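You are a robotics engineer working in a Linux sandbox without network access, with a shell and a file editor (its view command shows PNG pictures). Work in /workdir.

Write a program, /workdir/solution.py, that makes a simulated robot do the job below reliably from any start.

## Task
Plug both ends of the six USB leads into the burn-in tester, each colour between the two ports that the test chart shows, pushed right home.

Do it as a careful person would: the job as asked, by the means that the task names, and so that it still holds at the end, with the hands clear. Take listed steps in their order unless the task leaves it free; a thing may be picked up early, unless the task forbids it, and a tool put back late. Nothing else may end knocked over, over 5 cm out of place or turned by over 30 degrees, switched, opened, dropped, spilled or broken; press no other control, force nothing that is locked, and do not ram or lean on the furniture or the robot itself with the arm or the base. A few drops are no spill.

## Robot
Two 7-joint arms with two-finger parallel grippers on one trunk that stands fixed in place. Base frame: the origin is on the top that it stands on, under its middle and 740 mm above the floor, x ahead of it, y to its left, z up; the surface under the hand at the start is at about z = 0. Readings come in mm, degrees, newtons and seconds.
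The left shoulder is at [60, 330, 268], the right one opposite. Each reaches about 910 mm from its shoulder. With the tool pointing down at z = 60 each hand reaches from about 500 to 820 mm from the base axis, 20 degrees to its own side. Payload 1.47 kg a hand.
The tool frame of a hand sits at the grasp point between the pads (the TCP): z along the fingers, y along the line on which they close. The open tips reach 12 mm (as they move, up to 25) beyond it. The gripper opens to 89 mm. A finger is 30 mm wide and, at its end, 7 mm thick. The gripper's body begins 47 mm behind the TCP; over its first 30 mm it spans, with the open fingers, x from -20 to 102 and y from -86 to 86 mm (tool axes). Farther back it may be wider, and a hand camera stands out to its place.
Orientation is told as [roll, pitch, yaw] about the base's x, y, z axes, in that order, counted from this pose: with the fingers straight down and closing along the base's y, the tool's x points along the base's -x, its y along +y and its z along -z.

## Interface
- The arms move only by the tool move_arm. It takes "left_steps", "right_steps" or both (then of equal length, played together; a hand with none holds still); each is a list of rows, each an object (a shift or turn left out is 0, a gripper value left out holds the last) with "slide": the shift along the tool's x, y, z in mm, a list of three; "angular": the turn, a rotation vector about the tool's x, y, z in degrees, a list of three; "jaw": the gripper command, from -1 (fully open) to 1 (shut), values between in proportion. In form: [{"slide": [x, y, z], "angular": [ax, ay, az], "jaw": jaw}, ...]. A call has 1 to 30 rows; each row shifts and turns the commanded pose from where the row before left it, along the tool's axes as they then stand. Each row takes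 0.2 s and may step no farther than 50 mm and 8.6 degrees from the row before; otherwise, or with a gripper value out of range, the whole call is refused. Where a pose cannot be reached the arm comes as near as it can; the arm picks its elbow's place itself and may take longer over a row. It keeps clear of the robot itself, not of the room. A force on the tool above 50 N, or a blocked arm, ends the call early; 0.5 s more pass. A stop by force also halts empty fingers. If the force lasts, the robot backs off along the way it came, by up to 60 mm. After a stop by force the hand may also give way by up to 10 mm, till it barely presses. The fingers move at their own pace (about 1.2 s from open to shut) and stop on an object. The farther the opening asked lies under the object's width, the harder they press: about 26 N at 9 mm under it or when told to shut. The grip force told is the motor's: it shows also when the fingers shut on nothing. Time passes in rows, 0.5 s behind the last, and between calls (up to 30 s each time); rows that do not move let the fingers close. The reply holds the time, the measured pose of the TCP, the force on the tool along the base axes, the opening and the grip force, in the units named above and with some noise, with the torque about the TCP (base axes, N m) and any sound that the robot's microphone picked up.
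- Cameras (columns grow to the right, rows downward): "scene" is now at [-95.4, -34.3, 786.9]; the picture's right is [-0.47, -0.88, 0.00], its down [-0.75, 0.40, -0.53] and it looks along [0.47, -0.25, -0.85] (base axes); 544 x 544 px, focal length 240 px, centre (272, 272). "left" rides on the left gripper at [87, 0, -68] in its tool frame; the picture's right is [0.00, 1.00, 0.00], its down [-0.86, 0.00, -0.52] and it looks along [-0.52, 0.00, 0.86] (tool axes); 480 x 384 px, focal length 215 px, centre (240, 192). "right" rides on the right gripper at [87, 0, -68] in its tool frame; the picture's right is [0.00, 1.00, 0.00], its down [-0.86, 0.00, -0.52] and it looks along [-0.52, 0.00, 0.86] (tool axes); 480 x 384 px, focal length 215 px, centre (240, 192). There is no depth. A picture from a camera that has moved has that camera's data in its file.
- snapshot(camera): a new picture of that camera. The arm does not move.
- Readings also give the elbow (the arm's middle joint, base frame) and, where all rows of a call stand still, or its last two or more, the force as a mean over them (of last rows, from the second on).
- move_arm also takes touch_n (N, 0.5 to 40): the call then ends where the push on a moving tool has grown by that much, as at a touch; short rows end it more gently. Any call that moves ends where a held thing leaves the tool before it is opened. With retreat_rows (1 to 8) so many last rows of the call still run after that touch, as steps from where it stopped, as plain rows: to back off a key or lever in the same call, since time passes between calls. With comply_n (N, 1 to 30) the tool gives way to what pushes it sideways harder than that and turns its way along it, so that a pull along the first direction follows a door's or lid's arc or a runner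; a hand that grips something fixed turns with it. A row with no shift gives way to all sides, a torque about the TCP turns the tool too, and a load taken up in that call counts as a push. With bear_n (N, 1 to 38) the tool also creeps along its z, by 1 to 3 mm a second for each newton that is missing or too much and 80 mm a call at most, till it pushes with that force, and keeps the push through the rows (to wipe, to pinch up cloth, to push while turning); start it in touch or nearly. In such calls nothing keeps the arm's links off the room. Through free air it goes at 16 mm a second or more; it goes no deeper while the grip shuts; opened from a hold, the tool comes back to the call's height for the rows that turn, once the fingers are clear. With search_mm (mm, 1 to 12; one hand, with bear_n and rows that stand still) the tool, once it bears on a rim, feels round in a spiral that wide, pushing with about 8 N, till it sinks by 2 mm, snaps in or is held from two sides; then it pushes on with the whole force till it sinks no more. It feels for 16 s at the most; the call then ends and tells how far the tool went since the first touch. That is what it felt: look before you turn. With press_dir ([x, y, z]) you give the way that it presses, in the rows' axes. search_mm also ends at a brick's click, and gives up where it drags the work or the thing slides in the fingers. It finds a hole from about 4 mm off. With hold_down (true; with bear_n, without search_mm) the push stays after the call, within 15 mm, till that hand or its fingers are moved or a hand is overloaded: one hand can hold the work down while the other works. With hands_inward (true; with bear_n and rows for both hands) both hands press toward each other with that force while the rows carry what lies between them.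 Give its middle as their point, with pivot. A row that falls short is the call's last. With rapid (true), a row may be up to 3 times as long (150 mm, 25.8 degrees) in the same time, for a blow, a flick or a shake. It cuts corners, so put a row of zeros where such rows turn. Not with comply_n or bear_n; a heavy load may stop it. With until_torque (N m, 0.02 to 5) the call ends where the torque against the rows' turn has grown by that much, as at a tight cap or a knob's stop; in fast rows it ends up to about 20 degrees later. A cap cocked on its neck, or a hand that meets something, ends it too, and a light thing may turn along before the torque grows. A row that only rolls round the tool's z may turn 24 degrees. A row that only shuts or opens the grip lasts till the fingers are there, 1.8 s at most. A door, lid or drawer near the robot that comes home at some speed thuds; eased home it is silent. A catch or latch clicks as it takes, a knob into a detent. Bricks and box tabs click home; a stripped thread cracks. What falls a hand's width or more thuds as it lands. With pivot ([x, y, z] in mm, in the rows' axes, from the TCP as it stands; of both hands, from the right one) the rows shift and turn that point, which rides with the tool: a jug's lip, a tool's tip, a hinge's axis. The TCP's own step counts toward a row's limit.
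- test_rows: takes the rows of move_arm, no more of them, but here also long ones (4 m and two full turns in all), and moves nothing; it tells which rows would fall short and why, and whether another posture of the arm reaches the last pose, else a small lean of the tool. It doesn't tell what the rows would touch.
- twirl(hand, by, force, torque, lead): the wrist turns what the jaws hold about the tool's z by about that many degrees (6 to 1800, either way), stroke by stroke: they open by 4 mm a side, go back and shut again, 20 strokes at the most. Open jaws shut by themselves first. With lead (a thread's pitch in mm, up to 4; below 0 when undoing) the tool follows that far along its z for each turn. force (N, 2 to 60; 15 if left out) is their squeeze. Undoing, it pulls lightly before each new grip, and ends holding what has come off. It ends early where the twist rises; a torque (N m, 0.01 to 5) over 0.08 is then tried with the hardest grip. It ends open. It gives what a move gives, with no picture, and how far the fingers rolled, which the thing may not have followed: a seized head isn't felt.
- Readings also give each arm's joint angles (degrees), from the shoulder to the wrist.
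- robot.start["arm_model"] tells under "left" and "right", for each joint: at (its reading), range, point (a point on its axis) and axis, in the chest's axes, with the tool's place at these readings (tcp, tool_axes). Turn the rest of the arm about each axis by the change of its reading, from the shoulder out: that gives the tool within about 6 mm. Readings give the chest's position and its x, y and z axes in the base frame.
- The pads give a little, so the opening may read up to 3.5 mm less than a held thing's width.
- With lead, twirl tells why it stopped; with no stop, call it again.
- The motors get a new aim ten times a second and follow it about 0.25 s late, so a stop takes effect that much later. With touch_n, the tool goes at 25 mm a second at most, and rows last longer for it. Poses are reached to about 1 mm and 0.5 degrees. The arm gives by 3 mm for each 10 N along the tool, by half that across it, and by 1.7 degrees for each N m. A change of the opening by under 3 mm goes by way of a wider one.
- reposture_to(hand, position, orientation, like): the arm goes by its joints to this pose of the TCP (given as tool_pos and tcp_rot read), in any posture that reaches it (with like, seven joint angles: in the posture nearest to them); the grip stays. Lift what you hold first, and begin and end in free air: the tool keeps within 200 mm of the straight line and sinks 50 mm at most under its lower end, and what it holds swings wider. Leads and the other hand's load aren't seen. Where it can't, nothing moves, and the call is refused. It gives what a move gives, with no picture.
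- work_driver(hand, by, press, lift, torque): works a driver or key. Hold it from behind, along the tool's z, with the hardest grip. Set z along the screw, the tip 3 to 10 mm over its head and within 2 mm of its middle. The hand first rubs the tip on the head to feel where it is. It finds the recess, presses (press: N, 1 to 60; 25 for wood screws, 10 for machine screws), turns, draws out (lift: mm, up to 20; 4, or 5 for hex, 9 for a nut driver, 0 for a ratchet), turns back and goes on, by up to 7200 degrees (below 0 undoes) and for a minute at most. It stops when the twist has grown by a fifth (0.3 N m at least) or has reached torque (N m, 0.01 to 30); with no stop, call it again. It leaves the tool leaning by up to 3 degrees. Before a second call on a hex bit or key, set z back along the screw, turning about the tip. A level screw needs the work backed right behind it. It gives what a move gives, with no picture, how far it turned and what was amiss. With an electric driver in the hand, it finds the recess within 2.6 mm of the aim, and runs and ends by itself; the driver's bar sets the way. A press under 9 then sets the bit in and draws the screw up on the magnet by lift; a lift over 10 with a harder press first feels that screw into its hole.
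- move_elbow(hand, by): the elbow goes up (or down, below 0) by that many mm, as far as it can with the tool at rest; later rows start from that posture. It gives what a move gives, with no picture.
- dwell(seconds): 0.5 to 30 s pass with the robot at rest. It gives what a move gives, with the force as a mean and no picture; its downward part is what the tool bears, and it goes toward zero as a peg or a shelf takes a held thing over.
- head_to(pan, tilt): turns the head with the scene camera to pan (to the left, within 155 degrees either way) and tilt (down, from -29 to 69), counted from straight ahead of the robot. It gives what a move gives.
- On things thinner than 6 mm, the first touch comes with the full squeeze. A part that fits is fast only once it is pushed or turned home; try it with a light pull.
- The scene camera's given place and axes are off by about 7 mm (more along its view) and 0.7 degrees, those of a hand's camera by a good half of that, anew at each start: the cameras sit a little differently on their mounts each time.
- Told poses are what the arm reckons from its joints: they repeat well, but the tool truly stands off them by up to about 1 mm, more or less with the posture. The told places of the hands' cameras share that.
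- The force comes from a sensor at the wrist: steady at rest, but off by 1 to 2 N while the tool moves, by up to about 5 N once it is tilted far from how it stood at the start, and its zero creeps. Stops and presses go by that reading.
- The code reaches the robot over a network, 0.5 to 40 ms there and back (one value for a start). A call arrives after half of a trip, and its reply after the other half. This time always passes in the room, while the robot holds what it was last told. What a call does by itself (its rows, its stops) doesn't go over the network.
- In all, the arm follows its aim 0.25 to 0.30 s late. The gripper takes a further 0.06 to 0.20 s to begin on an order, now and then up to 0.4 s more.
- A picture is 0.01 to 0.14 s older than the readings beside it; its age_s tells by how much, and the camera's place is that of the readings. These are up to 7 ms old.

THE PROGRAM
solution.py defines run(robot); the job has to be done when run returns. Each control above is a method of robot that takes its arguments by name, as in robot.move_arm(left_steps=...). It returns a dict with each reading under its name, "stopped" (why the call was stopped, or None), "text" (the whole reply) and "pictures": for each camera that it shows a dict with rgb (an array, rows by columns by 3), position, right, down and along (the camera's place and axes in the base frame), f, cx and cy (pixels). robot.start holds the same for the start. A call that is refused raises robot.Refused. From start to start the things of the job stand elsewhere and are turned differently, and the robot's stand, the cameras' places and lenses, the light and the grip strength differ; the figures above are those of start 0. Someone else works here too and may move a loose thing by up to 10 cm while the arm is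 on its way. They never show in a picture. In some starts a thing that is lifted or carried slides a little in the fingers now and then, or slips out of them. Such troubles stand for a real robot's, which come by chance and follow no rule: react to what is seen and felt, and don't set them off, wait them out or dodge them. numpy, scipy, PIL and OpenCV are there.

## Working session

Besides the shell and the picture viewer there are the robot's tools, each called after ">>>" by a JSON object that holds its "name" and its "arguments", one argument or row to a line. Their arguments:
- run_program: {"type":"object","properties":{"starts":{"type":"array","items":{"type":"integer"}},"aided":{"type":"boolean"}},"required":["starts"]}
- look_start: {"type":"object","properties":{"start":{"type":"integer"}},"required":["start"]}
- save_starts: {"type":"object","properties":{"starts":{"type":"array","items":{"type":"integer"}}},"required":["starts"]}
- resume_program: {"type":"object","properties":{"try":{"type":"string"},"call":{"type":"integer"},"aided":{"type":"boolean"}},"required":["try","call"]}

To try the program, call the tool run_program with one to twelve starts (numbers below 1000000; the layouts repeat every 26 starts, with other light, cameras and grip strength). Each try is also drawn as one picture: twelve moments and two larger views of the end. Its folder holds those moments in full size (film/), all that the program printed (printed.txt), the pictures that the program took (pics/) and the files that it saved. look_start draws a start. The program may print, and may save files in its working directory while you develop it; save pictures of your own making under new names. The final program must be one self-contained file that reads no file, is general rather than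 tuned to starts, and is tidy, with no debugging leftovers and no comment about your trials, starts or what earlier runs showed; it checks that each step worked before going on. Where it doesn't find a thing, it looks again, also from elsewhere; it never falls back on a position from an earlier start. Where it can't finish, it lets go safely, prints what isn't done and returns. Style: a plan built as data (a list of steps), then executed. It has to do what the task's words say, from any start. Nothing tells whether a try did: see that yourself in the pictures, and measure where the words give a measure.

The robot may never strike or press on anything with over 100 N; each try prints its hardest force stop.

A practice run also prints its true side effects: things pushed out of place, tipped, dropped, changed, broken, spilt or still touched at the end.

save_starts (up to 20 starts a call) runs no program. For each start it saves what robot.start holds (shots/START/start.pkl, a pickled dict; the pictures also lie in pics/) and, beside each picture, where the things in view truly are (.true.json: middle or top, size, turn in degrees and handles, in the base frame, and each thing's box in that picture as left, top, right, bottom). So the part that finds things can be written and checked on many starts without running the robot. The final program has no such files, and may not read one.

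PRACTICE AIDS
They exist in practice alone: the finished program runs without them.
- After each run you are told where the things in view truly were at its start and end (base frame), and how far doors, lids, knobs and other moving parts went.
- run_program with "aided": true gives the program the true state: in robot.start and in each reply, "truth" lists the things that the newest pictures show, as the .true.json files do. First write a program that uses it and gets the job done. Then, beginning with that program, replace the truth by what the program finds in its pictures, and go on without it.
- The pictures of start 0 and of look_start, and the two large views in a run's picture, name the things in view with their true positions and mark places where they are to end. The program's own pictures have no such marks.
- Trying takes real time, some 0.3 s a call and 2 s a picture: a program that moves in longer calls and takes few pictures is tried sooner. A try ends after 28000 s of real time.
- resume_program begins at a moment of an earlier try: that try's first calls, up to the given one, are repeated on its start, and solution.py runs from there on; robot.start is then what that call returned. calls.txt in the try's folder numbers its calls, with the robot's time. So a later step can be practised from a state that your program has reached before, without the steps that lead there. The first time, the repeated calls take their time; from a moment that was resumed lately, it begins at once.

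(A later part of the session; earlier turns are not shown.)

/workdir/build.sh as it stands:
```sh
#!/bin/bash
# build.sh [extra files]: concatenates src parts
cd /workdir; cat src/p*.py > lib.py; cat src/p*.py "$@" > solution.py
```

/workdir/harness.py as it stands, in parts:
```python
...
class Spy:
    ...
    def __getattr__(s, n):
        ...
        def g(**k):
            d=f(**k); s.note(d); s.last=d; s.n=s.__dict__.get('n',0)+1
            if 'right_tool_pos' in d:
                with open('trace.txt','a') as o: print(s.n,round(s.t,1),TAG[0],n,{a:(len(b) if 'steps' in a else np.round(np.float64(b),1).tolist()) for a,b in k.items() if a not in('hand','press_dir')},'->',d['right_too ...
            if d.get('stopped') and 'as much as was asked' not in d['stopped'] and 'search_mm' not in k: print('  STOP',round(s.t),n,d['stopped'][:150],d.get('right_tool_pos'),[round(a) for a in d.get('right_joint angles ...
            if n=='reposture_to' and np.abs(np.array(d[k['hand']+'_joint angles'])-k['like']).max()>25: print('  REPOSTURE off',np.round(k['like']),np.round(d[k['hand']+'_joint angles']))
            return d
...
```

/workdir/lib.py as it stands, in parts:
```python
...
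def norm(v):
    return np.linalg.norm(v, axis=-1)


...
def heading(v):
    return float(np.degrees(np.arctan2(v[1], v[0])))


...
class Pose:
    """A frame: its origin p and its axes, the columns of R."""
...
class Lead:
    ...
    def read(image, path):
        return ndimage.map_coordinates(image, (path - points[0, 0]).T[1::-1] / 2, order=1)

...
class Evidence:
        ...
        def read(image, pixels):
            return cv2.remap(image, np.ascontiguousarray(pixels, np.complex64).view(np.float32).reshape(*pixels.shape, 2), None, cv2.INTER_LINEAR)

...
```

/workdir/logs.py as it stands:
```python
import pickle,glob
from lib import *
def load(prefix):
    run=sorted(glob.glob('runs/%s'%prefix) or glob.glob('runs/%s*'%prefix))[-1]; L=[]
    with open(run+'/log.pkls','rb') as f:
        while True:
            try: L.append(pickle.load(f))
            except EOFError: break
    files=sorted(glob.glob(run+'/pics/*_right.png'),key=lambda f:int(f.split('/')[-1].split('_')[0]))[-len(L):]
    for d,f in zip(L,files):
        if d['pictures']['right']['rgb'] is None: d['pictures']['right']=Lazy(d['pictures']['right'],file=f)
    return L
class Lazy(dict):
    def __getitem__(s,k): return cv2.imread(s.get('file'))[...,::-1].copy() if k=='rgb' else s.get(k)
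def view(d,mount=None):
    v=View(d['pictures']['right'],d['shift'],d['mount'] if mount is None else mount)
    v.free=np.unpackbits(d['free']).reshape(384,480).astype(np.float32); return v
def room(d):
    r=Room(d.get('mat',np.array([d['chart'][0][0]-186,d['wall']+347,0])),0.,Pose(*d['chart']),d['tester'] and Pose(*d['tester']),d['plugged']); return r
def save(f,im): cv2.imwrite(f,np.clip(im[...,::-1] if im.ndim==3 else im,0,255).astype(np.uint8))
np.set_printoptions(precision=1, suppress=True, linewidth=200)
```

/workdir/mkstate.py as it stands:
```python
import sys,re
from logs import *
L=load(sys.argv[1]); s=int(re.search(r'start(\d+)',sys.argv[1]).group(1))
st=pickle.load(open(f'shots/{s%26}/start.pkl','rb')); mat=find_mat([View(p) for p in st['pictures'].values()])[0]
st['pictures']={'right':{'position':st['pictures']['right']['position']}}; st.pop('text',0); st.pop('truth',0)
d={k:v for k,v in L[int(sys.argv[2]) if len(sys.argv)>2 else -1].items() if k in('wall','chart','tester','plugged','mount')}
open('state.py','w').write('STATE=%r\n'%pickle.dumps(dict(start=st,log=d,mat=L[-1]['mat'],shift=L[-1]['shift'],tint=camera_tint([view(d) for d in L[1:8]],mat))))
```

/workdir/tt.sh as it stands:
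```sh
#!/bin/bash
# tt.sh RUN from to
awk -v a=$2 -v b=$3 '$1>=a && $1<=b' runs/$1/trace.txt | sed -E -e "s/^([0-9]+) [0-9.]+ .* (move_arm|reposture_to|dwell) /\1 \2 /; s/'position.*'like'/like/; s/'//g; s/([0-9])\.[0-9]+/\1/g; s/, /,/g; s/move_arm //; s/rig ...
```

```bash
cd /workdir && grep -n "push the" runs/031_start104/trace.txt | grep -E "blue|white" | sed -E "s/^[0-9]+:([0-9]+) [0-9.]+ (\w+) lead: push the (\w+) plug home move_arm/\1 \2 \3/; s/'//g; s/ q \[[^]]*\]//; s/\{stops so far.*//" | cut -c1-330
```

```text
76 blue wide {right_steps: 6} -> [385.5, -353.0, 101.4] [0.0, -30.5, 178.9] F [0.12, 0.07, -0.45] w 16.1   
78 blue wide {right_steps: 6, touch_n: 4.0} -> [386.0, -352.8, 92.3] [-0.1, -30.7, 179.0] F [-0.9, 1.1, 2.9] w 16.1   
79 blue wide {right_steps: 6, bear_n: 22.0} -> [387.5, -353.1, 83.5] [-0.1, -31.1, 179.0] F [-2.83, 0.7, 13.79] w 16.1 snap  
80 blue wide {right_steps: 3, bear_n: 18.0} -> [387.4, -353.1, 83.6] [-0.1, -30.9, 179.0] F [-2.27, 1.0, 17.78] w 16.1   
81 blue wide {right_steps: 2} -> [386.7, -352.9, 83.7] [0.1, -30.3, 178.9] F [2.0, 0.4, 4.7] w 16.1   
82 blue wide {right_steps: 2} -> [386.7, -352.9, 83.7] [0.2, -30.3, 178.9] F [1.2, -0.9, 2.3] w 16.1   
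83 blue wide {right_steps: 1} -> [385.4, -352.4, 83.6] [0.2, -30.3, 178.9] F [0.6, 0.03, 0.13] w 24.8   
84 blue wide {right_steps: 12} -> [457.5, -355.0, 264.5] [0.2, -30.3, 178.9] F [-0.26, -0.05, -0.17] w 24.8   
94 blue slim {right_steps: 6} -> [315.2, -274.4, 98.0] [-0.2, 5.0, 178.8] F [0.39, -0.13, -0.24] w 12.4   
96 blue slim {right_steps: 6, touch_n: 4.0} -> [316.1, -274.6, 93.3] [-0.1, 5.0, 178.8] F [-0.4, -0.8, 0.4] w 12.4  stopped in row 5 (right hand): the force on the tool changed by as much as was asked; the commanded pose now lies on the rows line, as far along as the tool got 
97 blue slim {right_steps: 3, bear_n: 12.0, search_mm: 5.0} -> [318.4, -275.1, 86.4] [0.5, 6.4, 178.2] F [0.01, -1.84, 7.07] w 12.4 snap stopped in row 3 (right hand): it sank and bears again, or is held from two sides; the commanded pose is now the measured one {the right tool went since the first touch: [2.0, -0.6, -5.5]}
98 blue slim {right_steps: 3, bear_n: 18.0} -> [323.0, -274.7, 85.7] [0.7, 7.5, 178.2] F [-0.63, -4.04, 14.85] w 12.4   
99 blue slim {right_steps: 2} -> [322.3, -274.7, 86.0] [0.6, 7.2, 178.1] F [4.6, -2.9, 6.1] w 12.4   
100 blue slim {right_steps: 2} -> [321.3, -275.1, 86.0] [0.5, 6.9, 178.2] F [4.9, -1.2, 1.9] w 12.4   
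101 blue slim {right_steps: 2} -> [321.3, -275.1, 86.0] [0.5, 6.9, 178.1] F [5.0, -1.3, 2.0] w 12.4   
102 blue slim {right_steps: 2} -> [321.2, -275.2, 86.1] [0.4, 6.5, 178.2] F [3.0, -0.1, 1.8] w 12.4   
103 blue slim {right_steps: 1} -> [320.0, -275.8, 85.1] [0.4, 6.5, 178.2] F [1.18, 0.07, 0.38] w 21.6   
104 blue slim {right_steps: 12} -> [307.4, -274.8, 269.6] [0.7, 6.2, 178.3] F [-0.35, -0.19, -0.32] w 21.6   
146 white wide {right_steps: 6} -> [392.6, -392.1, 100.4] [0.1, -29.6, 178.1] F [0.05, 0.04, -0.62] w 16.3   
148 white wide {right_steps: 5, touch_n: 4.0} -> [393.0, -392.2, 95.2] [0.1, -29.7, 178.1] F [0.4, 0.5, 0.3] w 16.1  stopped in row 5 (right hand): the force on the tool changed by as much as was asked; the commanded pose now lies on the rows line, as far along as the tool got 
149 white wide {right_steps: 3, bear_n: 12.0, search_mm: 5.0} -> [395.6, -387.4, 88.8] [0.3, -30.2, 174.8] F [-1.13, 1.16, 6.86] w 16.1   {the right tool went since the first touch: [2.4, 4.8, -6.3]}
150 white wide {right_steps: 6, bear_n: 22.0} -> [397.8, -386.7, 74.7] [0.2, -30.1, 174.8] F [0.8, 0.22, 7.98] w 16.1   
151 white wide {right_steps: 3, bear_n: 18.0} -> [396.1, -386.0, 69.3] [0.2, -30.5, 174.9] F [-1.03, 1.44, 9.39] w 16.1   
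152 white wide {right_steps: 2} -> [396.2, -386.2, 69.7] [0.1, -29.9, 174.9] F [-1.2, 1.1, 5.4] w 16.1   
153 white wide {right_steps: 2} -> [396.6, -386.5, 69.9] [0.1, -29.7, 174.9] F [0.2, 0.5, 0.7] w 16.1   
154 white wide {right_steps: 1} -> [396.6, -386.5, 69.9] [0.1, -29.7, 174.9] F [0.41, 0.36, -0.43] w 24.8   
155 white wide {right_steps: 12} -> [468.2, -389.1, 251.6] [0.1, -29.7, 174.9] F [-0.22, 0.2, -0.31] w 24.8   
168 white slim {right_steps: 6} -> [312.0, -427.7, 99.7] [0.2, 15.3, 178.2] F [0.3, 0.22, -0.3] w 12.4   
170 white slim {right_steps: 7} -> [273.5, -412.3, 99.4] [0.1, 15.0, -179.5] F [0.48, 0.42, -0.41] w 12.4   
171 white slim {right_steps: 6, touch_n: 4.0} -> [272.9, -411.8, 94.1] [0.0, 15.2, -179.5] F [1.2, 1.4, 0.6] w 12.4  stopped in row 6 (right hand): the force on the tool changed by as much as was asked; the commanded pose now lies on the rows line, as far along as the tool got 
172 white slim {right_steps: 3, bear_n: 12.0, search_mm: 5.0} -> [279.3, -403.2, 86.3] [-0.5, 15.2, -175.6] F [1.89, 3.05, 7.0] w 12.9   {the right tool went since the first touch: [5.9, 8.7, -7.4]}
173 white slim {right_steps: 6, bear_n: 22.0} -> [279.7, -403.1, 78.0] [-0.3, 15.5, -175.1] F [1.12, 4.97, 13.84] w 12.9   
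174 white slim {right_steps: 3, bear_n: 18.0} -> [278.4, -402.9, 77.9] [-0.3, 15.2, -175.3] F [-6.16, 5.16, 18.19] w 12.9   
175 white slim {right_steps: 2} -> [278.2, -402.8, 78.8] [-0.1, 15.4, -175.4] F [1.7, 2.9, 3.6] w 12.9   
176 white slim {right_steps: 2} -> [278.2, -402.8, 79.1] [-0.1, 15.1, -175.5] F [1.8, 2.5, 1.1] w 12.9   
177 white slim {right_steps: 1} -> [277.9, -403.7, 78.5] [-0.3, 14.7, -175.5] F [0.29, 1.2, 0.78] w 21.6   
178 white slim {right_steps: 12} -> [261.5, -403.5, 262.2] [-0.1, 15.0, -175.6] F [0.26, 0.31, -0.5] w 21.6   
```

```bash
cd /workdir && export OMP_NUM_THREADS=1 && ./build.sh harness.py && python -c "
from logs import *
L=load('031_start104')
for i,d in enumerate(L):
    if 'push' in d['tag'] or 'measure' in d['tag'] and i<10:
        t=[x for x in d['truth'] or [] if 'tester' in x['name']]
        T=Pose(*d['tester'])
        print(i,d['tag'],T.p,round(heading(T.R[:,0]),1),[(x['centre'],x.get('yaw')) for x in t])
"
```

```text
1 measure the tester 20 [ 339.9 -332.8   50. ] -90.0 [([343.0, -332.0, 26.0], -91.0)]
2 measure the tester 22 [ 339.9 -332.8   50. ] -90.0 []
3 measure the tester 24 [ 339.9 -332.8   50. ] -90.0 []
4 measure the tester 29 [ 339.9 -332.8   50. ] -90.0 [([343.0, -332.0, 26.0], -91.0)]
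5 measure the tester 31 [ 339.9 -332.8   50. ] -90.0 [([343.0, -332.0, 26.0], -91.0)]
6 measure the tester 35 [ 339.9 -332.8   50. ] -90.0 []
20 blue lead: push the wide plug home 128 [ 344.  -332.9   51.2] -91.2 [([343.0, -332.0, 26.0], -91.0)]
21 blue lead: push the slim plug home 160 [ 344.  -332.9   51.2] -91.2 [([343.0, -332.0, 26.0], -91.0)]
28 white lead: push the wide plug home 245 [ 352.1 -333.7   51. ] -91.8 [([350.0, -334.0, 26.0], -92.0)]
29 white lead: push the slim plug home 297 [ 352.1 -333.7   51. ] -91.8 []
36 green lead: push the wide plug home 397 [ 340.2 -304.9   51.3] -91.6 [([340.0, -304.0, 26.0], -92.0)]
37 green lead: push the slim plug home 430 [ 340.2 -304.9   51.3] -91.6 [([332.0, -305.0, 26.0], -93.0)]
50 yellow lead: push the wide plug home 566 [ 332.3 -305.3   51. ] -92.5 [([337.0, -304.0, 26.0], -93.0)]
51 yellow lead: push the slim plug home 603 [ 338.5 -304.9   51.2] -93.3 []
67 black lead: push the wide plug home 792 [ 313.6 -232.3   50.8] -94.2 []
68 black lead: push the slim plug home 828 [ 313.6 -232.3   50.8] -94.2 []
```

```bash
cd /workdir && export OMP_NUM_THREADS=1 && cat show.py && python show.py 031_start104 3 1.0 20 21 28 29 30 36
```

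```text
import sys
from logs import *
L=load(sys.argv[1])
cols=int(sys.argv[2]);s=float(sys.argv[3]); idx=[]
for a in sys.argv[4:]:
    if ':' in a: i,j=a.split(':'); idx+=list(range(len(L)))[int(i or 0):int(j) if j else None]
    elif a.lstrip('-').isdigit(): idx.append(int(a)%len(L))
    else: idx+=[k for k,d in enumerate(L) if a in d['tag']]
ims=[]
for k in idx or range(len(L)):
    d=L[k];im=d['pictures']['right']['rgb'][...,::-1].copy()
    im=cv2.resize(im,(int(480*s),int(384*s)),interpolation=cv2.INTER_CUBIC if s>=1 else cv2.INTER_AREA)
    cv2.putText(im,f"{k} {d['tag']}",(3,14),0,.5,(255,0,255),1); ims.append(im)
while len(ims)%cols: ims.append(ims[0]*0)
cv2.imwrite('tmp/a.png',np.vstack([np.hstack(ims[i:i+cols]) for i in range(0,len(ims),cols)]))
```

View /workdir/tmp/a.png

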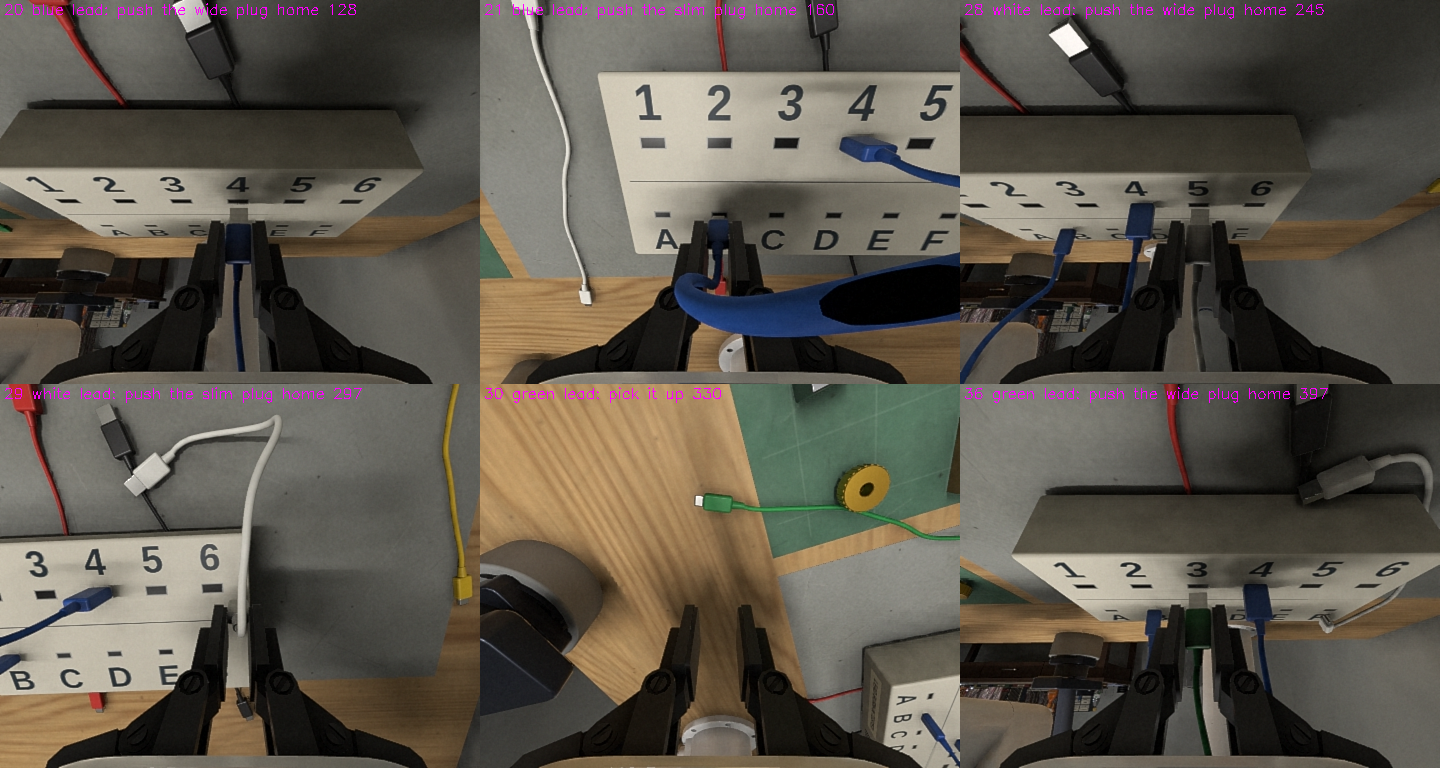

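```bash
cd /workdir && cat > t_ins.py <<'E'
import glob,re,sys,numpy as np,collections
pat=sys.argv[1]; C=collections.Counter()
for f in sorted(glob.glob('runs/%s*/trace.txt'%pat)):
    L=open(f).read().split('\n')
    for i,l in enumerate(L):
        if 'push the' in l and "'touch_n': 4" in l:
            kind='wide' if 'wide plug' in l else 'slim'; seq=[]
            p0=np.array(eval(re.search(r'-> (\[.*?\])',l).group(1)))
            for m in L[i+1:i+5]:
                if 'bear_n' not in m: break
                p=np.array(eval(re.search(r'-> (\[.*?\])',m).group(1))); F=eval(re.search(r' F (\[.*?\])',m).group(1))
                st=re.search(r'hand\): (.{14})',m); seq.append((('S' if 'search' in m else 'P')+('!' if ' snap' in m else '')+(':'+st.group(1) if st else ''),(p-p0).round(1).tolist(),round(F[2])))
            key=(kind,)+tuple(s[0] for s in seq); C[key]+=1
            if not any('!' in s[0] for s in seq) or max(np.hypot(*s[1][:2]) for s in seq)>4: print(f[5:18],l.split()[0],kind,*seq)
for k,v in sorted(C.items()): print(v,k)
E
python t_ins.py 03[01]
```

```text
031_start104/ 96 slim ('S!:it sank and be', [2.3, -0.5, -6.9], 7) ('P', [6.9, -0.1, -7.6], 15)
031_start104/ 148 wide ('S', [2.6, 4.8, -6.4], 7) ('P', [4.8, 5.5, -20.5], 8) ('P', [3.1, 6.2, -25.9], 9)
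031_start104/ 171 slim ('S', [6.4, 8.6, -7.8], 7) ('P', [6.8, 8.7, -16.1], 14) ('P', [5.5, 8.9, -16.2], 18)
031_start104/ 242 slim ('S!:it sank and be', [1.9, 1.2, -6.3], 7) ('P', [6.1, 1.2, -7.0], 13)
031_start104/ 344 slim ('S!:it sank and be', [2.3, -2.5, -4.5], 7) ('P', [4.7, -1.5, -7.1], 14)
031_start107/ 106 wide
031_start107/ 549 wide ('S:it sank and be', [3.9, -0.9, -6.5], 7) ('P', [7.1, -0.7, -9.3], 18)
031_start107/ 558 wide ('P', [0.7, -0.3, -4.5], 17)
031_start107/ 566 wide ('S', [4.9, 2.4, -3.0], 8) ('P', [12.4, 1.7, -10.4], 14) ('P', [12.2, 1.7, -10.7], 18)
031_start116/ 133 wide ('S', [6.2, 2.0, -4.5], 7) ('P', [14.4, -1.5, -14.3], 13) ('P', [14.0, -1.4, -14.6], 17)
031_start116/ 1081 slim ('S!:it sank and be', [-3.9, 1.7, -8.3], 7) ('P', [-3.0, 2.1, -8.6], 16)
031_start117/ 536 wide ('S:it sank and be', [-0.2, 0.0, -13.7], 8) ('P', [0.4, 0.1, -14.2], 20)
031_start117/ 713 wide
1 ('slim', 'S', 'P', 'P')
55 ('slim', 'S!:it sank and be', 'P')
2 ('wide',)
1 ('wide', 'P')
28 ('wide', 'P!', 'P')
3 ('wide', 'S', 'P', 'P')
14 ('wide', 'S!:it sank and be', 'P')
2 ('wide', 'S:it sank and be', 'P')
11 ('wide', 'S:it sank and be', 'P!', 'P')
```

```bash
cd /workdir && ./tt.sh 031_start107 104 116 210; echo; ./tt.sh 031_start107 547 572 150; echo; ./tt.sh 031_start117 534 542 150;  ./tt.sh 031_start117 711 720 150; grep -A1 -B3 -E "wide .* \[\] " runs/031_start107/notes.txt runs/031_start117/notes.txt -h; cut -c1-150 runs/031_start107/printed.txt
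```

```text
104 {R6} -> [442,-427,99] [0,-29,178] q [-13,18,2,115,-6,76,-7] F [0,-0,0] w 16   
106 {R5,touch_n: 4} -> [442,-426,91] [0,-29,178] q [-13,19,2,115,-6,75,-7] F [-0,0,0] w 16  stopped in row 5 (right hand): the force on the tool changed by as much as was asked; the commanded pose now lies on t
107 {R2} -> [443,-427,99] [0,-29,178] q [-13,19,2,114,-6,76,-7] F [0,-0,0] w 16   
108 {R4} -> [448,-427,99] [0,-29,178] q [-13,20,2,113,-6,76,-7] F [0,-0,0] w 16   
110 {R5,touch_n: 4} -> [449,-427,94] [0,-29,178] q [-13,20,2,113,-6,76,-7] F [-0,0,1] w 16  stopped in row 5 (right hand): the force on the tool changed by as much as was asked; the commanded pose now lies on t
111 {R3,bear_n: 12,search_mm: 5} -> [446,-425,85] [0,-30,-179] q [-12,21,2,113,-7,75,-8] F [-0,0,8] w 16  stopped in row 3 (right hand): it sank and bears again,or is held from two sides; the commanded pose is 
112 {R6,bear_n: 22} -> [447,-426,80] [0,-31,-179] q [-12,23,2,112,-7,76,-7] F [-5,1,16] w 16 snap  
113 {R3,bear_n: 18} -> [447,-426,80] [0,-30,-179] q [-12,22,2,113,-7,75,-7] F [-4,0,18] w 16   
114 {R2} -> [446,-425,81] [0,-30,-179] q [-12,22,2,113,-7,75,-7] F [-1,-0,5] w 16   
115 {R2} -> [446,-425,81] [0,-30,-179] q [-12,22,2,114,-7,75,-7] F [-0,-0,3] w 16   
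116 {R1} -> [446,-425,80] [0,-30,-179] q [-12,22,2,114,-7,74,-7] F [0,-0,2] w 24   

547 {R6} -> [438,-422,97] [-0,-30,176] q [-5,19,-7,115,-2,76,-8] F [-0,0,-0] w 16   
549 {R6,touch_n: 4} -> [438,-422,92] [-0,-30,176] q [-5,20,-7,115,-2,76,-8] F [-0,0,0] w 16  stopped in row 5 (right hand): the force on the tool chan
550 {R3,bear_n: 12,search_mm: 5} -> [442,-422,85] [-1,-31,178] q [-6,22,-7,112,-2,77,-10] F [-1,0,7] w 16  stopped in row 3 (right hand): it sank and 
551 {R6,bear_n: 22} -> [445,-422,82] [-1,-32,178] q [-6,24,-6,111,-1,78,-10] F [-2,2,17] w 16   
552 {R2} -> [444,-422,83] [-1,-31,178] q [-6,23,-7,112,-1,77,-10] F [1,1,8] w 16   
553 {R2} -> [444,-422,83] [-1,-31,178] q [-6,23,-7,112,-1,77,-10] F [1,0,3] w 16   
554 {R2} -> [444,-422,83] [-1,-31,178] q [-6,22,-7,112,-1,77,-10] F [2,0,2] w 16   
555 {R3} -> [442,-422,94] [-1,-31,178] q [-6,22,-7,112,-2,79,-10] F [-0,0,-0] w 16   
556 {R4} -> [441,-422,95] [-0,-30,176] q [-5,20,-7,113,-2,77,-8] F [-0,0,-0] w 16   
558 {R5,touch_n: 4} -> [442,-422,87] [-0,-31,176] q [-5,21,-7,113,-2,76,-8] F [-1,0,3] w 16   
559 {R6,bear_n: 22} -> [442,-422,82] [-0,-31,176] q [-5,22,-7,113,-2,76,-8] F [-3,1,16] w 16   
560 {R2} -> [442,-422,82] [-0,-30,176] q [-5,22,-7,114,-2,75,-8] F [-2,0,11] w 16   
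561 {R2} -> [441,-422,82] [-0,-30,176] q [-5,21,-7,114,-2,75,-8] F [0,1,3] w 16   
562 {R2} -> [441,-422,82] [-0,-30,176] q [-5,21,-7,114,-2,75,-8] F [1,-0,-0] w 16   
563 {R3} -> [441,-422,96] [-0,-30,176] q [-5,20,-7,114,-2,77,-8] F [-0,0,-0] w 16   
564 {R4} -> [432,-421,97] [-0,-30,176] q [-5,18,-7,116,-2,76,-8] F [-0,0,-0] w 16   
566 {R5,touch_n: 4} -> [433,-421,90] [-0,-30,176] q [-5,19,-7,116,-2,75,-8] F [-0,0,0] w 16  stopped in row 5 (right hand): the force on the tool chan
567 {R3,bear_n: 12,search_mm: 5} -> [438,-419,87] [-0,-31,176] q [-5,21,-7,114,-1,76,-8] F [-0,0,7] w 16   {the right tool went since the first touch:
568 {R6,bear_n: 22} -> [445,-419,79] [-0,-30,176] q [-5,22,-6,113,-1,75,-8] F [3,2,13] w 16   
569 {R3,bear_n: 18} -> [445,-419,79] [-0,-30,176] q [-5,22,-6,114,-1,75,-8] F [4,3,17] w 16   
570 {R2} -> [442,-420,79] [-0,-30,176] q [-5,22,-6,114,-1,74,-8] F [3,0,7] w 16   
571 {R2} -> [441,-419,79] [-0,-30,176] q [-5,21,-6,114,-1,74,-8] F [1,1,4] w 16   
572 {R2} -> [440,-419,79] [-0,-30,176] q [-5,21,-6,115,-1,74,-8] F [1,1,2] w 16   

534 {R6} -> [385,-337,98] [-0,-30,-167] q [6,8,-4,129,-5,72,-8] F [-0,0,0] w 17   
536 {R6,touch_n: 4} -> [386,-336,96] [-0,-30,-167] q [6,9,-4,129,-5,72,-8] F [-0,0,2] w 17  stopped in row 5 (right hand): the force on the tool chang
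537 {R3,bear_n: 12,search_mm: 5} -> [386,-336,82] [0,-33,-168] q [6,13,-4,127,-4,73,-7] F [-0,1,8] w 16  stopped in row 3 (right hand): it sank and be
538 {R6,bear_n: 22} -> [387,-336,81] [-0,-33,-168] q [6,14,-4,126,-4,74,-7] F [-6,-0,19] w 16   
539 {R2} -> [386,-336,82] [0,-33,-168] q [6,13,-4,127,-4,73,-7] F [-2,-0,8] w 16   
540 {R2} -> [386,-336,82] [0,-33,-168] q [6,13,-4,127,-4,73,-7] F [0,0,3] w 16   
541 {R3} -> [385,-336,95] [0,-33,-168] q [6,11,-4,127,-4,75,-7] F [-0,0,0] w 16   
542 {R4} -> [390,-336,97] [-0,-30,-167] q [6,9,-4,128,-4,72,-8] F [-0,0,0] w 16   
711 {R6} -> [368,-263,98] [-0,-30,-167] q [10,7,2,131,0,72,-1] F [-0,0,0] w 16   
713 {R5,touch_n: 4} -> [368,-263,91] [-0,-30,-167] q [10,8,2,131,0,71,0] F [-0,0,0] w 16  stopped in row 5 (right hand): the force on the tool changed
714 {R2} -> [368,-263,98] [-0,-30,-167] q [10,7,2,131,0,72,-1] F [-0,0,0] w 16   
715 {R4} -> [374,-262,99] [-0,-30,-167] q [10,8,1,130,0,73,0] F [-0,0,0] w 16   
717 {R5,touch_n: 4} -> [374,-261,93] [-0,-30,-167] q [10,9,2,130,0,72,0] F [-0,0,1] w 16  stopped in row 5 (right hand): the force on the tool changed
718 {R3,bear_n: 12,search_mm: 5} -> [371,-262,85] [0,-32,-167] q [11,10,2,129,-1,72,0] F [-0,0,8] w 16  stopped in row 3 (right hand): it sank and bea
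719 {R6,bear_n: 22} -> [371,-262,81] [0,-32,-167] q [11,12,2,129,-1,72,0] F [-4,-0,17] w 16 snap  
720 {R3,bear_n: 18} -> [371,-262,81] [0,-32,-167] q [11,11,2,129,-1,72,0] F [-5,-0,18] w 16   
white hang 0.4 [-2.9  1.1 -0.2] t2 [  1. -10.  -5.] 22
white take 0 30
white held [-1.6  0.9 -0.1] t3
white wide 2.6 2.6 [] [ 0.3 -0.7]
white held [-2.3  0.8 -0.4] t2
--
black hang 0.57 [-2.5  1.4  0.5] t2 [ -6. -10.   5.] 18
black take 0 30
black held [-2.3  0.6 -0.2] t2
black wide 0.2 8.6 [] [-0.1  6.4]
black held [-3.7  0.6 -2.1] t10
black wide 5.0 9.4 [] [-0.2  4.1]
black held [-3.5  0.6 -2.2] t7
black wide 2.1 12.9 [] [2.7 7.5]
black held [-373.2   70.4  -37.8] t34
--
white hang 0.42 [-2.4 -0.8  0.5] t2 [-1. -6.  6.] 18
white take 0 30
white held [-1.9 -0.4  0.9] t1
white wide -2.8 10.2 [] [ 0.2 -0.7]
white held [-2.1 -0.2  0.8] t2
--
green hang 0.58 [-1.6  0.   0.4] t2 [ 1. -6.  1.] 5
green take 0 30
green held [-1.9 -0.4  0.8] t1
green wide 2.6 2.6 [] [-0.2 -0.4]
green held [-1.3 -0.4  0.4] t1
yellow lead: give it to the left hand: the arm has no room for it 303
black lead: pick it up: the lead is caught 352
```

```bash
cd /workdir && export OMP_NUM_THREADS=1 && cat > t_moved.py <<'E'
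from logs import *
import sys,glob
for f in sorted(glob.glob('runs/%s*/log.pkls'%sys.argv[1])):
    run=f.split('/')[1]; L=load(run); last={}
    for i,d in enumerate(L):
        for t in d['truth'] or []:
            n=t['name']
            if 'lead' in n or 'centre' not in t: continue
            if n in last:
                j,p=last[n]; m=norm(np.array(t['centre'])-p); tags={x['tag'].rsplit(' ',1)[0] for x in L[j:i+1]}
                own=any(x.startswith(n.split()[0]+' lead') for x in tags) or any('tester' in x and 'measure' not in x for x in tags)
                if m>15 and not own: print(run,n,round(m),j,i,p,t['centre'],sorted(x[:22] for x in tags)[:3])
            last[n]=i,np.array(t['centre'])
E
python t_moved.py 031; python -c "
from logs import *
print({t['name'] for d in load('031_start107') for t in d['truth'] or []})"; ls runs/031_start107 runs/031_start107/film
```

```text
031_start104 blue wide plug 44 28 29 [ 373. -354.   58.] [333.0, -335.0, 58.0] ['white lead: push the s', 'white lead: push the w']
031_start104 blue slim plug 47 28 29 [ 328. -276.   59.] [284.0, -259.0, 59.0] ['white lead: push the s', 'white lead: push the w']
031_start104 blue wide plug 32 29 30 [ 333. -335.   58.] [363.0, -324.0, 58.0] ['green lead: pick it up', 'white lead: push the s']
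031_start104 blue slim plug 35 29 30 [ 284. -259.   59.] [317.0, -246.0, 59.0] ['green lead: pick it up', 'white lead: push the s']
031_start104 burn-in tester 32 28 36 [ 350. -334.   26.] [340.0, -304.0, 26.0] ['green lead: pick it up', 'green lead: push the w', 'green lead: take the h']
031_start104 white wide plug 18 63 64 [ 410. -365.   10.] [426.0, -373.0, 8.0] ['black lead: pick it up', 'black lead: take the h']
031_start114 white wide plug 32 79 80 [535.   1.   4.] [503.0, -1.0, 4.0] ['red lead: pick it up', 'red lead: take the han']
031_start114 white slim plug 33 79 80 [258. -35.   4.] [226.0, -42.0, 4.0] ['red lead: pick it up', 'red lead: take the han']
031_start116 yellow wide plug 66 163 164 [ 352. -392.    5.] [417.0, -379.0, 5.0] ['blue lead: bring the s']
031_start116 yellow slim plug 47 162 164 [ 141. -204.    4.] [176.0, -235.0, 4.0] ['blue lead: bring the s']
031_start116 yellow wide plug 73 172 173 [ 417. -379.    5.] [465.0, -324.0, 4.0] ['blue lead: pick it up', 'blue lead: take the ha']
031_start116 yellow slim plug 46 172 173 [ 176. -235.    4.] [210.0, -266.0, 4.0] ['blue lead: pick it up', 'blue lead: take the ha']
031_start117 yellow slim plug 85 37 38 [ 219. -475.    7.] [160.0, -536.0, 7.0] ['black lead: bring the ']
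031_start117 yellow slim plug 57 42 44 [ 160. -536.    7.] [211.0, -511.0, 7.0] ['black lead: bring the ']
031_start117 yellow slim plug 39 48 50 [ 211. -511.    7.] [224.0, -474.0, 7.0] ['black lead: bring the ']
031_start117 yellow wide plug 27 129 130 [ 406. -469.    8.] [427.0, -452.0, 8.0] ['blue lead: bring the s', 'green lead: push the s']
031_start117 yellow slim plug 25 129 130 [ 229. -516.    7.] [213.0, -497.0, 7.0] ['blue lead: bring the s', 'green lead: push the s']
{'black usb lead', 'pegged anvil', 'yellow wide plug', 'blue slim plug', 'dimmer unit', 'black wide plug', 'red wide plug', 'yellow slim plug', 'burn-in tester', 'white usb lead', 'small round bulb', 'green usb lead', 'blue wide plug', 'white slim plug', 'plug-in lamp holder', 'yoke thumb nut', 'guide rod', 'lamp parts block', 'green wide plug', 'black slim plug', 'green slim plug', 'white wide plug', 'red usb lead', 'yellow usb lead', 'blue usb lead', 'test chart', 'heat guard', 'red slim plug'}
runs/031_start107:
calls.txt
film
film.png
log.pkls
notes.txt
pics
printed.txt
solution.py
trace.txt

runs/031_start107/film:
00_0s.png
01_36s.png
02_86s.png
03_143s.png
04_209s.png
05_291s.png
06_449s.png
07_620s.png
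08_774s.png
09_905s.png
10_1119s.png
11_1272s.png
```

```bash
cd /workdir && export OMP_NUM_THREADS=1 && python show.py 031_start107 3 1.0 -3 -2 -1 && cp tmp/a.png tmp/a1.png && python show.py 031_start116 3 1.0 -3 -2 -1 && cp tmp/a.png tmp/a2.png && python show.py 031_start104 3 1.0 -3 -2 -1 && python -c "
import cv2,numpy as np
cv2.imwrite('tmp/a.png',np.vstack([cv2.imread('tmp/a%s.png'%s)[:300] for s in ('1','2','')]))"; grep -h empty runs/031*/notes.txt | sed 's/np.float64//g; s/[() ]//g; s/\.0//g'
```

```text
empty[-19,-24,57,24,95,-24,-19,-24,-19,-24]
empty[]
empty[]
empty[57,24,95,-24,57,24,95,-24]
empty[]
empty[-19,-24,-95,24,-19,-24,-95,24,-19,-24]
empty[]
empty[-95,-24,-57,24,-57,24]
empty[]
empty[]
```

View /workdir/tmp/a.png

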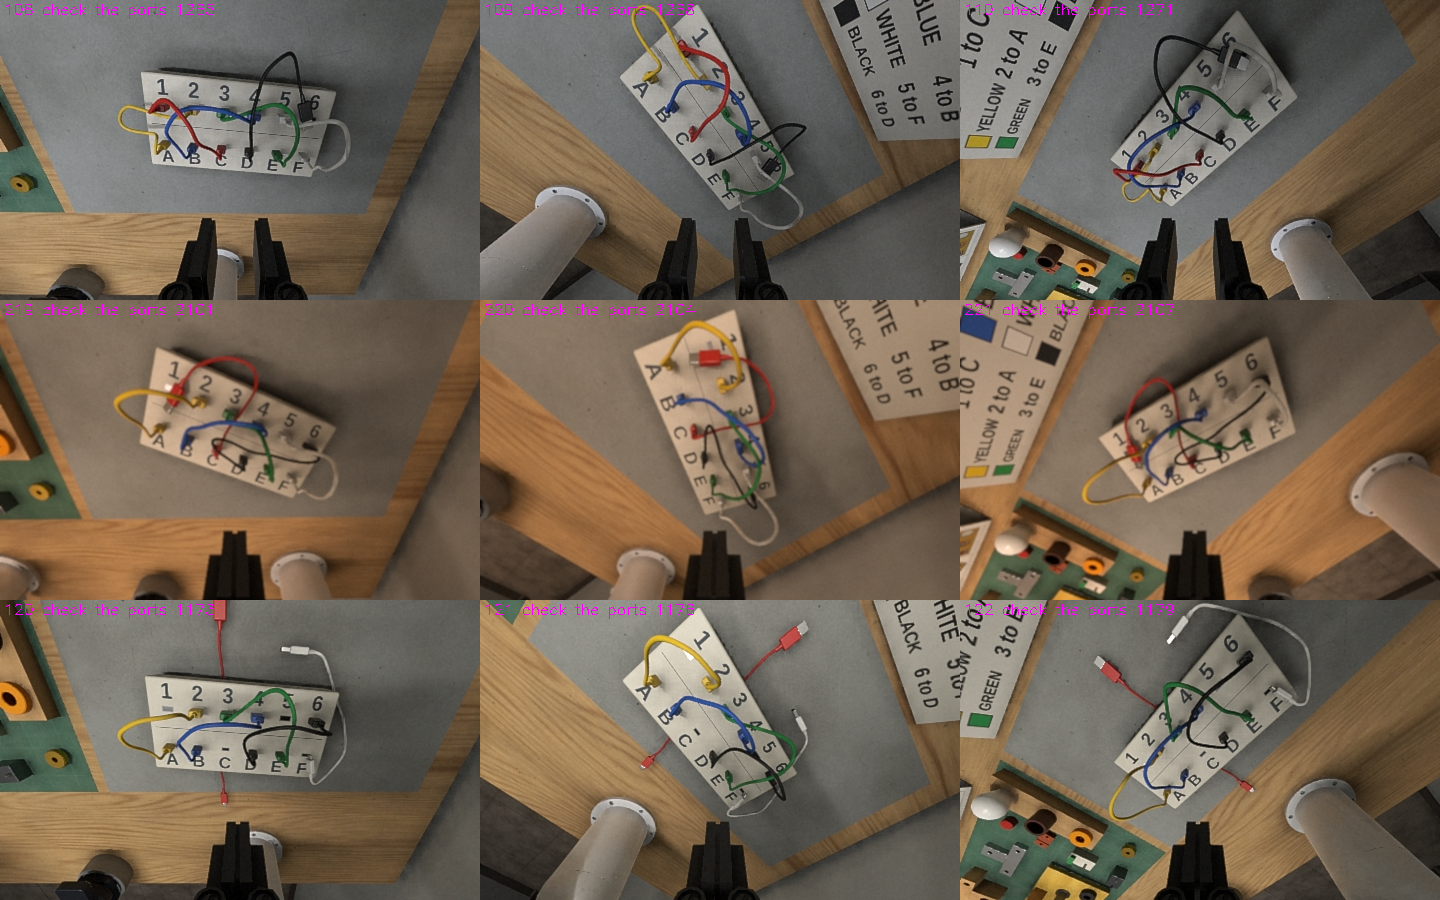

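```bash
cd /workdir; for f in runs/031*/notes.txt; do awk '/ take /{t=$0; getline; if ($2=="held") print FILENAME, t, $0; else print FILENAME, t, "--"}' $f; done | grep -v "take 0 30 [a-z]* held \[ *-\?[0-2]\.[0-9]* *-\?[01]\.[0-9]* *-\?[01]\.[0-9]* *\] t[0-3]" | sed 's/runs.031_start//; s/.notes.txt//'; grep -E "^red" runs/031_start115/notes.txt; cut -c1-140 runs/031_start115/printed.txt
```

```text
104 black take 0 30 black held None
107 yellow take 0 30 yellow held [-2.1  0.8 -0.5] t9
110 black take -180 30 black held [-2.4  0.1 -0.2] t1
114 white take 8 30 white held [-2.  -0.4 -0.5] t1
115 black take 0 30 black held None
115 red take 0 18 --
115 red take 0 18 --
115 red take 0 18 --
115 yellow take 0 24 yellow held [-1.  -0.7 -0.2] t2
116 red take 0 18 red held [-0.3  0.4 -8.9] t1
116 black take 180 30 black held [-1.3  0.1 -0.1] t1
117 black take 180 30 black held [-1.4  0.1 -0.2] t2
120 black take 0 30 black held None
red lying 0.67 [0.2 0.1 2. ] t90
red hang 0.56 [-2.  -0.  -0.3] t2 [ 1. -7. -0.] 7
red take 0 18
red hang 0.55 [-1.8  0.7  0.3] t3 [ 2. -8. -6.] 6
red take 0 18
red hang 0.54 [-1.3 -0.1  0.1] t3 [ 2. -6. -7.] 14
red take 0 18
red lying 0.57 [0.3 1.1 1.7] t76
red lying 0.57 [0.3 0.8 1.7] t78
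red lying 0.51 [0.5 1.4 0.1] t90
red lead: take the hanging wide plug: the fingers missed the wide plug 338
red lead: take the hanging wide plug: the fingers missed the wide plug 352
red lead: take the hanging wide plug: the fingers missed the wide plug 366
red lead: pick it up: the fingers missed the slim plug 648
red lead: give it to the left hand: the left hand missed the slim plug 702
red lead: pick it up: the fingers missed the slim plug 744
Not done: the red lead is not plugged in at both ends.
```

```bash
cd /workdir && export OMP_NUM_THREADS=1; cut -c1-140 runs/031_start117/printed.txt; cut -c1-140 runs/031_start110/printed.txt; ./tt.sh 031_start115 645 648; ./tt.sh 031_start115 690 702 200;  ./tt.sh 031_start115 741 744; python -c "
from logs import *
for r,c in (('031_start115','red'),('031_start117','yellow'),('031_start117','blue'),('031_start110','white')):
  L=load(r); print(r,c,[(i,[(t['centre'],t.get('tilt')) for t in d['truth'] if t['name']==c+' slim plug']) for i,d in enumerate(L) if d['tag'].startswith(c+' lead: pick')][::3])"; cat crop.py
```

```text
yellow lead: give it to the left hand: the arm has no room for it 137
black lead: pick it up: the arm has no room for it 319
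yellow lead: pick it up: the fingers missed the slim plug 631
  REPOSTURE off [ -4.   1. -14.  96.  12.  71.  43.] [-38.   1.  20.  96.  12.  72.  43.]
blue lead: pick it up: the fingers missed the slim plug 820
blue lead: pick it up: the fingers missed the slim plug 866
  STOP 1477 move_arm stopped in row 29 (left hand): the force on the tool passed its limit at 54 N (the readings are from after the stop); t
red lead: get the tester out of the way: the hands lost the tester 916
yellow lead: pick it up: the fingers missed the slim plug 1075
yellow lead: pick it up: the fingers missed the slim plug 1131
blue lead: pick it up: the fingers missed the slim plug 1177
yellow lead: pick it up: the fingers missed the slim plug 1288
yellow lead: pick it up: the arm has no room for it 1331
Not done: the yellow lead is not plugged in at both ends.
white lead: bring the slim plug within reach: the arm has no room for it 230
white lead: bring the slim plug within reach: the arm has no room for it 257
blue lead: bring the slim plug within reach: the slim plug stays out of reach 630
white lead: give it to the left hand: the arm has no room for it 905
white lead: pick it up: the slim plug is not where it was 950
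white lead: pick it up: the slim plug is not where it was 991
white lead: pick it up: the slim plug is not where it was 1031
Not done: the white lead is not plugged in at both ends.
645 {R5} -> [277,-11,46] [0,-0,-151] q [42,5,13,146,-2,29,28] F [0,0,0] w 21   
646 {R7,touch_n: 3} -> [277,-11,29] [0,-0,-151] q [43,8,12,146,-4,26,30] F [0,0,1] w 21  stopped in row 7 (right hand): the force on the tool changed by as much as was as
647 {R1} -> [277,-11,30] [0,-0,-151] q [42,8,13,146,-4,26,30] F [0,0,0] w 21   
648 {R1} -> [277,-11,30] [0,-0,-150] q [42,8,13,146,-4,26,29] F [0,0,0] w 14   
690 {R6} -> [277,-12,90] [-0,0,-149] q [50,-3,6,145,0,37,25] F [1,0,-0] w 22   
691 {R5} -> [277,-11,46] [-0,0,-149] q [49,5,6,147,-1,29,26] F [0,0,0] w 22   
692 {R7,touch_n: 3} -> [277,-11,28] [-0,0,-149] q [49,8,6,147,-2,25,26] F [0,-0,1] w 22   
693 {R1} -> [277,-12,30] [-0,0,-149] q [49,8,6,147,-2,26,26] F [0,0,0] w 22   
694 {R1} -> [277,-12,30] [-0,0,-149] q [49,8,6,147,-2,26,26] F [0,-0,0] w 13   
695 {R23,touch_n: 6} -> [277,-11,250] [-0,0,-149] q [52,-17,4,131,1,66,24] F [0,0,-0] w 13   
696 {R6} -> [277,-11,479] [-0,0,-149] q [49,-11,5,86,1,104,24] F [0,-0,0] w 13   
697 {R7} -> [457,-165,505] [0,17,-140] q [43,-17,-18,92,-1,87,-14] F [1,-0,0] w 13   
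698 {R3} -> [472,-152,471] [0,17,-140] q [42,-16,-17,98,0,80,-14] F [0,0,0] w 13   
699 RP {like: [51,-43,3,159,6,-26,-93]} -> [472,-152,471] [0,17,-140] q [42,-16,-17,98,0,80,-14] F [0,0,0] w 13 L [319,-5,510] [-0,0,-0] 24 [51,-44,4,160,8,-26,-94]   
700 {L6} -> [472,-152,471] [0,17,-140] q [42,-16,-17,98,0,80,-14] F [0,-0,0] w 13 L [412,-128,429] [-0,0,-1] 24 [40,-1,14,140,5,-49,-123]   
701 {L6} -> [472,-152,471] [0,17,-140] q [42,-16,-17,98,0,80,-14] F [0,-0,0] w 13 L [442,-154,434] [-0,0,-0] 24 [40,6,14,131,4,-47,-124]   
702 {L1} -> [472,-151,470] [0,17,-140] q [42,-16,-17,98,0,80,-14] F [1,0,-1] w 13 L [442,-154,436] [-1,-1,2] 13 [40,6,14,131,3,-47,-124]   
741 {R5} -> [280,-476,44] [0,0,-152] q [-27,-16,-8,170,-5,26,-57] F [0,0,0] w 22   
742 {R7,touch_n: 3} -> [280,-476,26] [0,0,-152] q [-27,-12,-8,170,-5,21,-58] F [0,0,0] w 22  stopped in row 7 (right hand): the force on the tool changed by as much as wa
743 {R1} -> [280,-476,28] [0,0,-152] q [-27,-12,-8,170,-5,21,-58] F [0,0,0] w 22   
744 {R1} -> [280,-476,28] [0,0,-152] q [-27,-12,-8,170,-5,21,-58] F [0,0,0] w 7   
031_start115 red [(43, [([245.0, -83.0, 4.0], 90)]), (100, [([263.0, -19.0, 8.0], 76)]), (112, [([263.0, -20.0, 8.0], 78)]), (124, [([265.0, -484.0, 6.0], 90)])]
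031_start117 yellow [(20, [([212.0, -472.0, 4.0], 90)]), (109, [([229.0, -515.0, 7.0], 90)]), (189, [([218.0, -498.0, 7.0], 90)]), (201, [([219.0, -499.0, 7.0], 90)]), (233, [([220.0, -500.0, 7.0], 90)]), (245, [([221.0, -502.0, 7.0], 90)])]
031_start117 blue [(142, []), (154, [([396.0, -522.0, 4.0], 90)]), (213, []), (225, [([396.0, -522.0, 4.0], 90)])]
031_start110 white [(141, [([221.0, -160.0, 4.0], 90)]), (153, [([227.0, -622.0, 10.0], 64)]), (165, [([227.0, -622.0, 10.0], 64)]), (177, [([227.0, -622.0, 10.0], 64)])]
import sys
from logs import *
L=load(sys.argv[1]); cols=int(sys.argv[2]); half=float(sys.argv[3]); size=int(sys.argv[4]); ims=[]
at=[float(a) for a in sys.argv[5].split(',')]
for a in sys.argv[6:]:
  for k in [int(a)%len(L)] if a.lstrip('-').isdigit() else [k for k,d in enumerate(L) if a in d['tag']]:
    d=L[k]; v=view(d); p=Pose(*d['tester']).out(at); r=int(half*v.f/max(v.pose.into(p)[2],60))
    im=cv2.resize(cv2.getRectSubPix(v.rgb,(2*r,2*r),tuple(v.project(p))),(size,size),interpolation=cv2.INTER_CUBIC).clip(0,255).astype(np.uint8)
    cv2.putText(im,f"{k} {d['tag'][:4]} {d['tag'][-24:]}",(3,14),0,.45,(255,0,255),1); ims.append(im)
while len(ims)%cols: ims.append(ims[0]*0)
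save('tmp/a.png',np.vstack([np.hstack(ims[i:i+cols]) for i in range(0,len(ims),cols)]))
```

```bash
cd /workdir && export OMP_NUM_THREADS=1; grep -E "^(blue|yellow) (lying|drag)" runs/031_start117/notes.txt;  grep -E "^(white) (lying|drag)" runs/031_start110/notes.txt; ./tt.sh 031_start117 818 820; ./tt.sh 031_start117 864 866; python show.py 031_start117 3 1.0 142 143 144 109 110 111
```

```text
yellow drag 2.4 [ 258. -473.   26.] [ 0.  0. -1.] [ 60. -20.   0.] -> [ 215. -478.    4.] call 73
yellow lying 0.66 [-0.9  0.7  1.6] t90
yellow drag 8.4 [ 377. -533.   31.] [ 0.4  0.2 -0.9] [20. 60.  0.] -> [ 400. -475.    4.] call 595
yellow lying 0.54 [-0.   1.4  0.2] t90
blue drag 2.9 [ 344. -565.   26.] [ 0.  0. -1.] [ 0. 80.  0.] -> [ 300. -489.    4.] call 752
blue drag 0.5 [ 414. -488.   26.] [ 0.  0. -1.] [100. -60.   0.] -> [ 401. -520.    4.] call 777
blue lying 0.47 [-279.    13.4    0.9] t90
blue lying 0.47 [-278.8   27.7    0.1] t90
yellow lying 0.61 [ 0.   1.7 -0. ] t90
yellow lying 0.59 [0.4 1.7 0.6] t90
blue lying 0.45 [-275.8   47.3    0. ] t90
blue lying 0.67 [0.3 0.4 1.6] t90
yellow lying 0.59 [0.5 0.7 1. ] t90
yellow lying 0.59 [1.1 1.5 0.6] t90
white drag 1.9 [ 343. -179.   26.] [ 0.  0. -1.] [-40.  40.   0.] -> [ 234. -173.    4.] call 858
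white lying 0.58 [ 0.1 -0.   1.4] t90
white lying -0.22 [-20.5 -64.3   8.5] t64
white lying -0.23 [-51.8 -56.8   8.4] t64
white lying -0.22 [-52.4 -56.1   8.3] t64
818 {R7,touch_n: 3} -> [655,-570,25] [0,0,-7] q [13,62,-53,78,52,65,140] F [-1,1,2] w 21   
819 {R1} -> [655,-570,25] [0,0,-7] q [13,62,-53,78,52,65,140] F [-0,0,1] w 21   
820 {R1} -> [655,-570,25] [0,0,-7] q [13,62,-53,78,52,65,140] F [-0,0,1] w 16   
864 {R7,touch_n: 3} -> [655,-570,25] [-0,0,-4] q [11,60,-50,79,48,63,138] F [-0,0,2] w 22   
865 {R1} -> [655,-569,26] [-0,0,-4] q [11,60,-50,79,48,63,138] F [-0,0,0] w 22   
866 {R1} -> [655,-569,26] [-0,0,-4] q [11,60,-50,79,48,63,138] F [-0,0,0] w 16   
```

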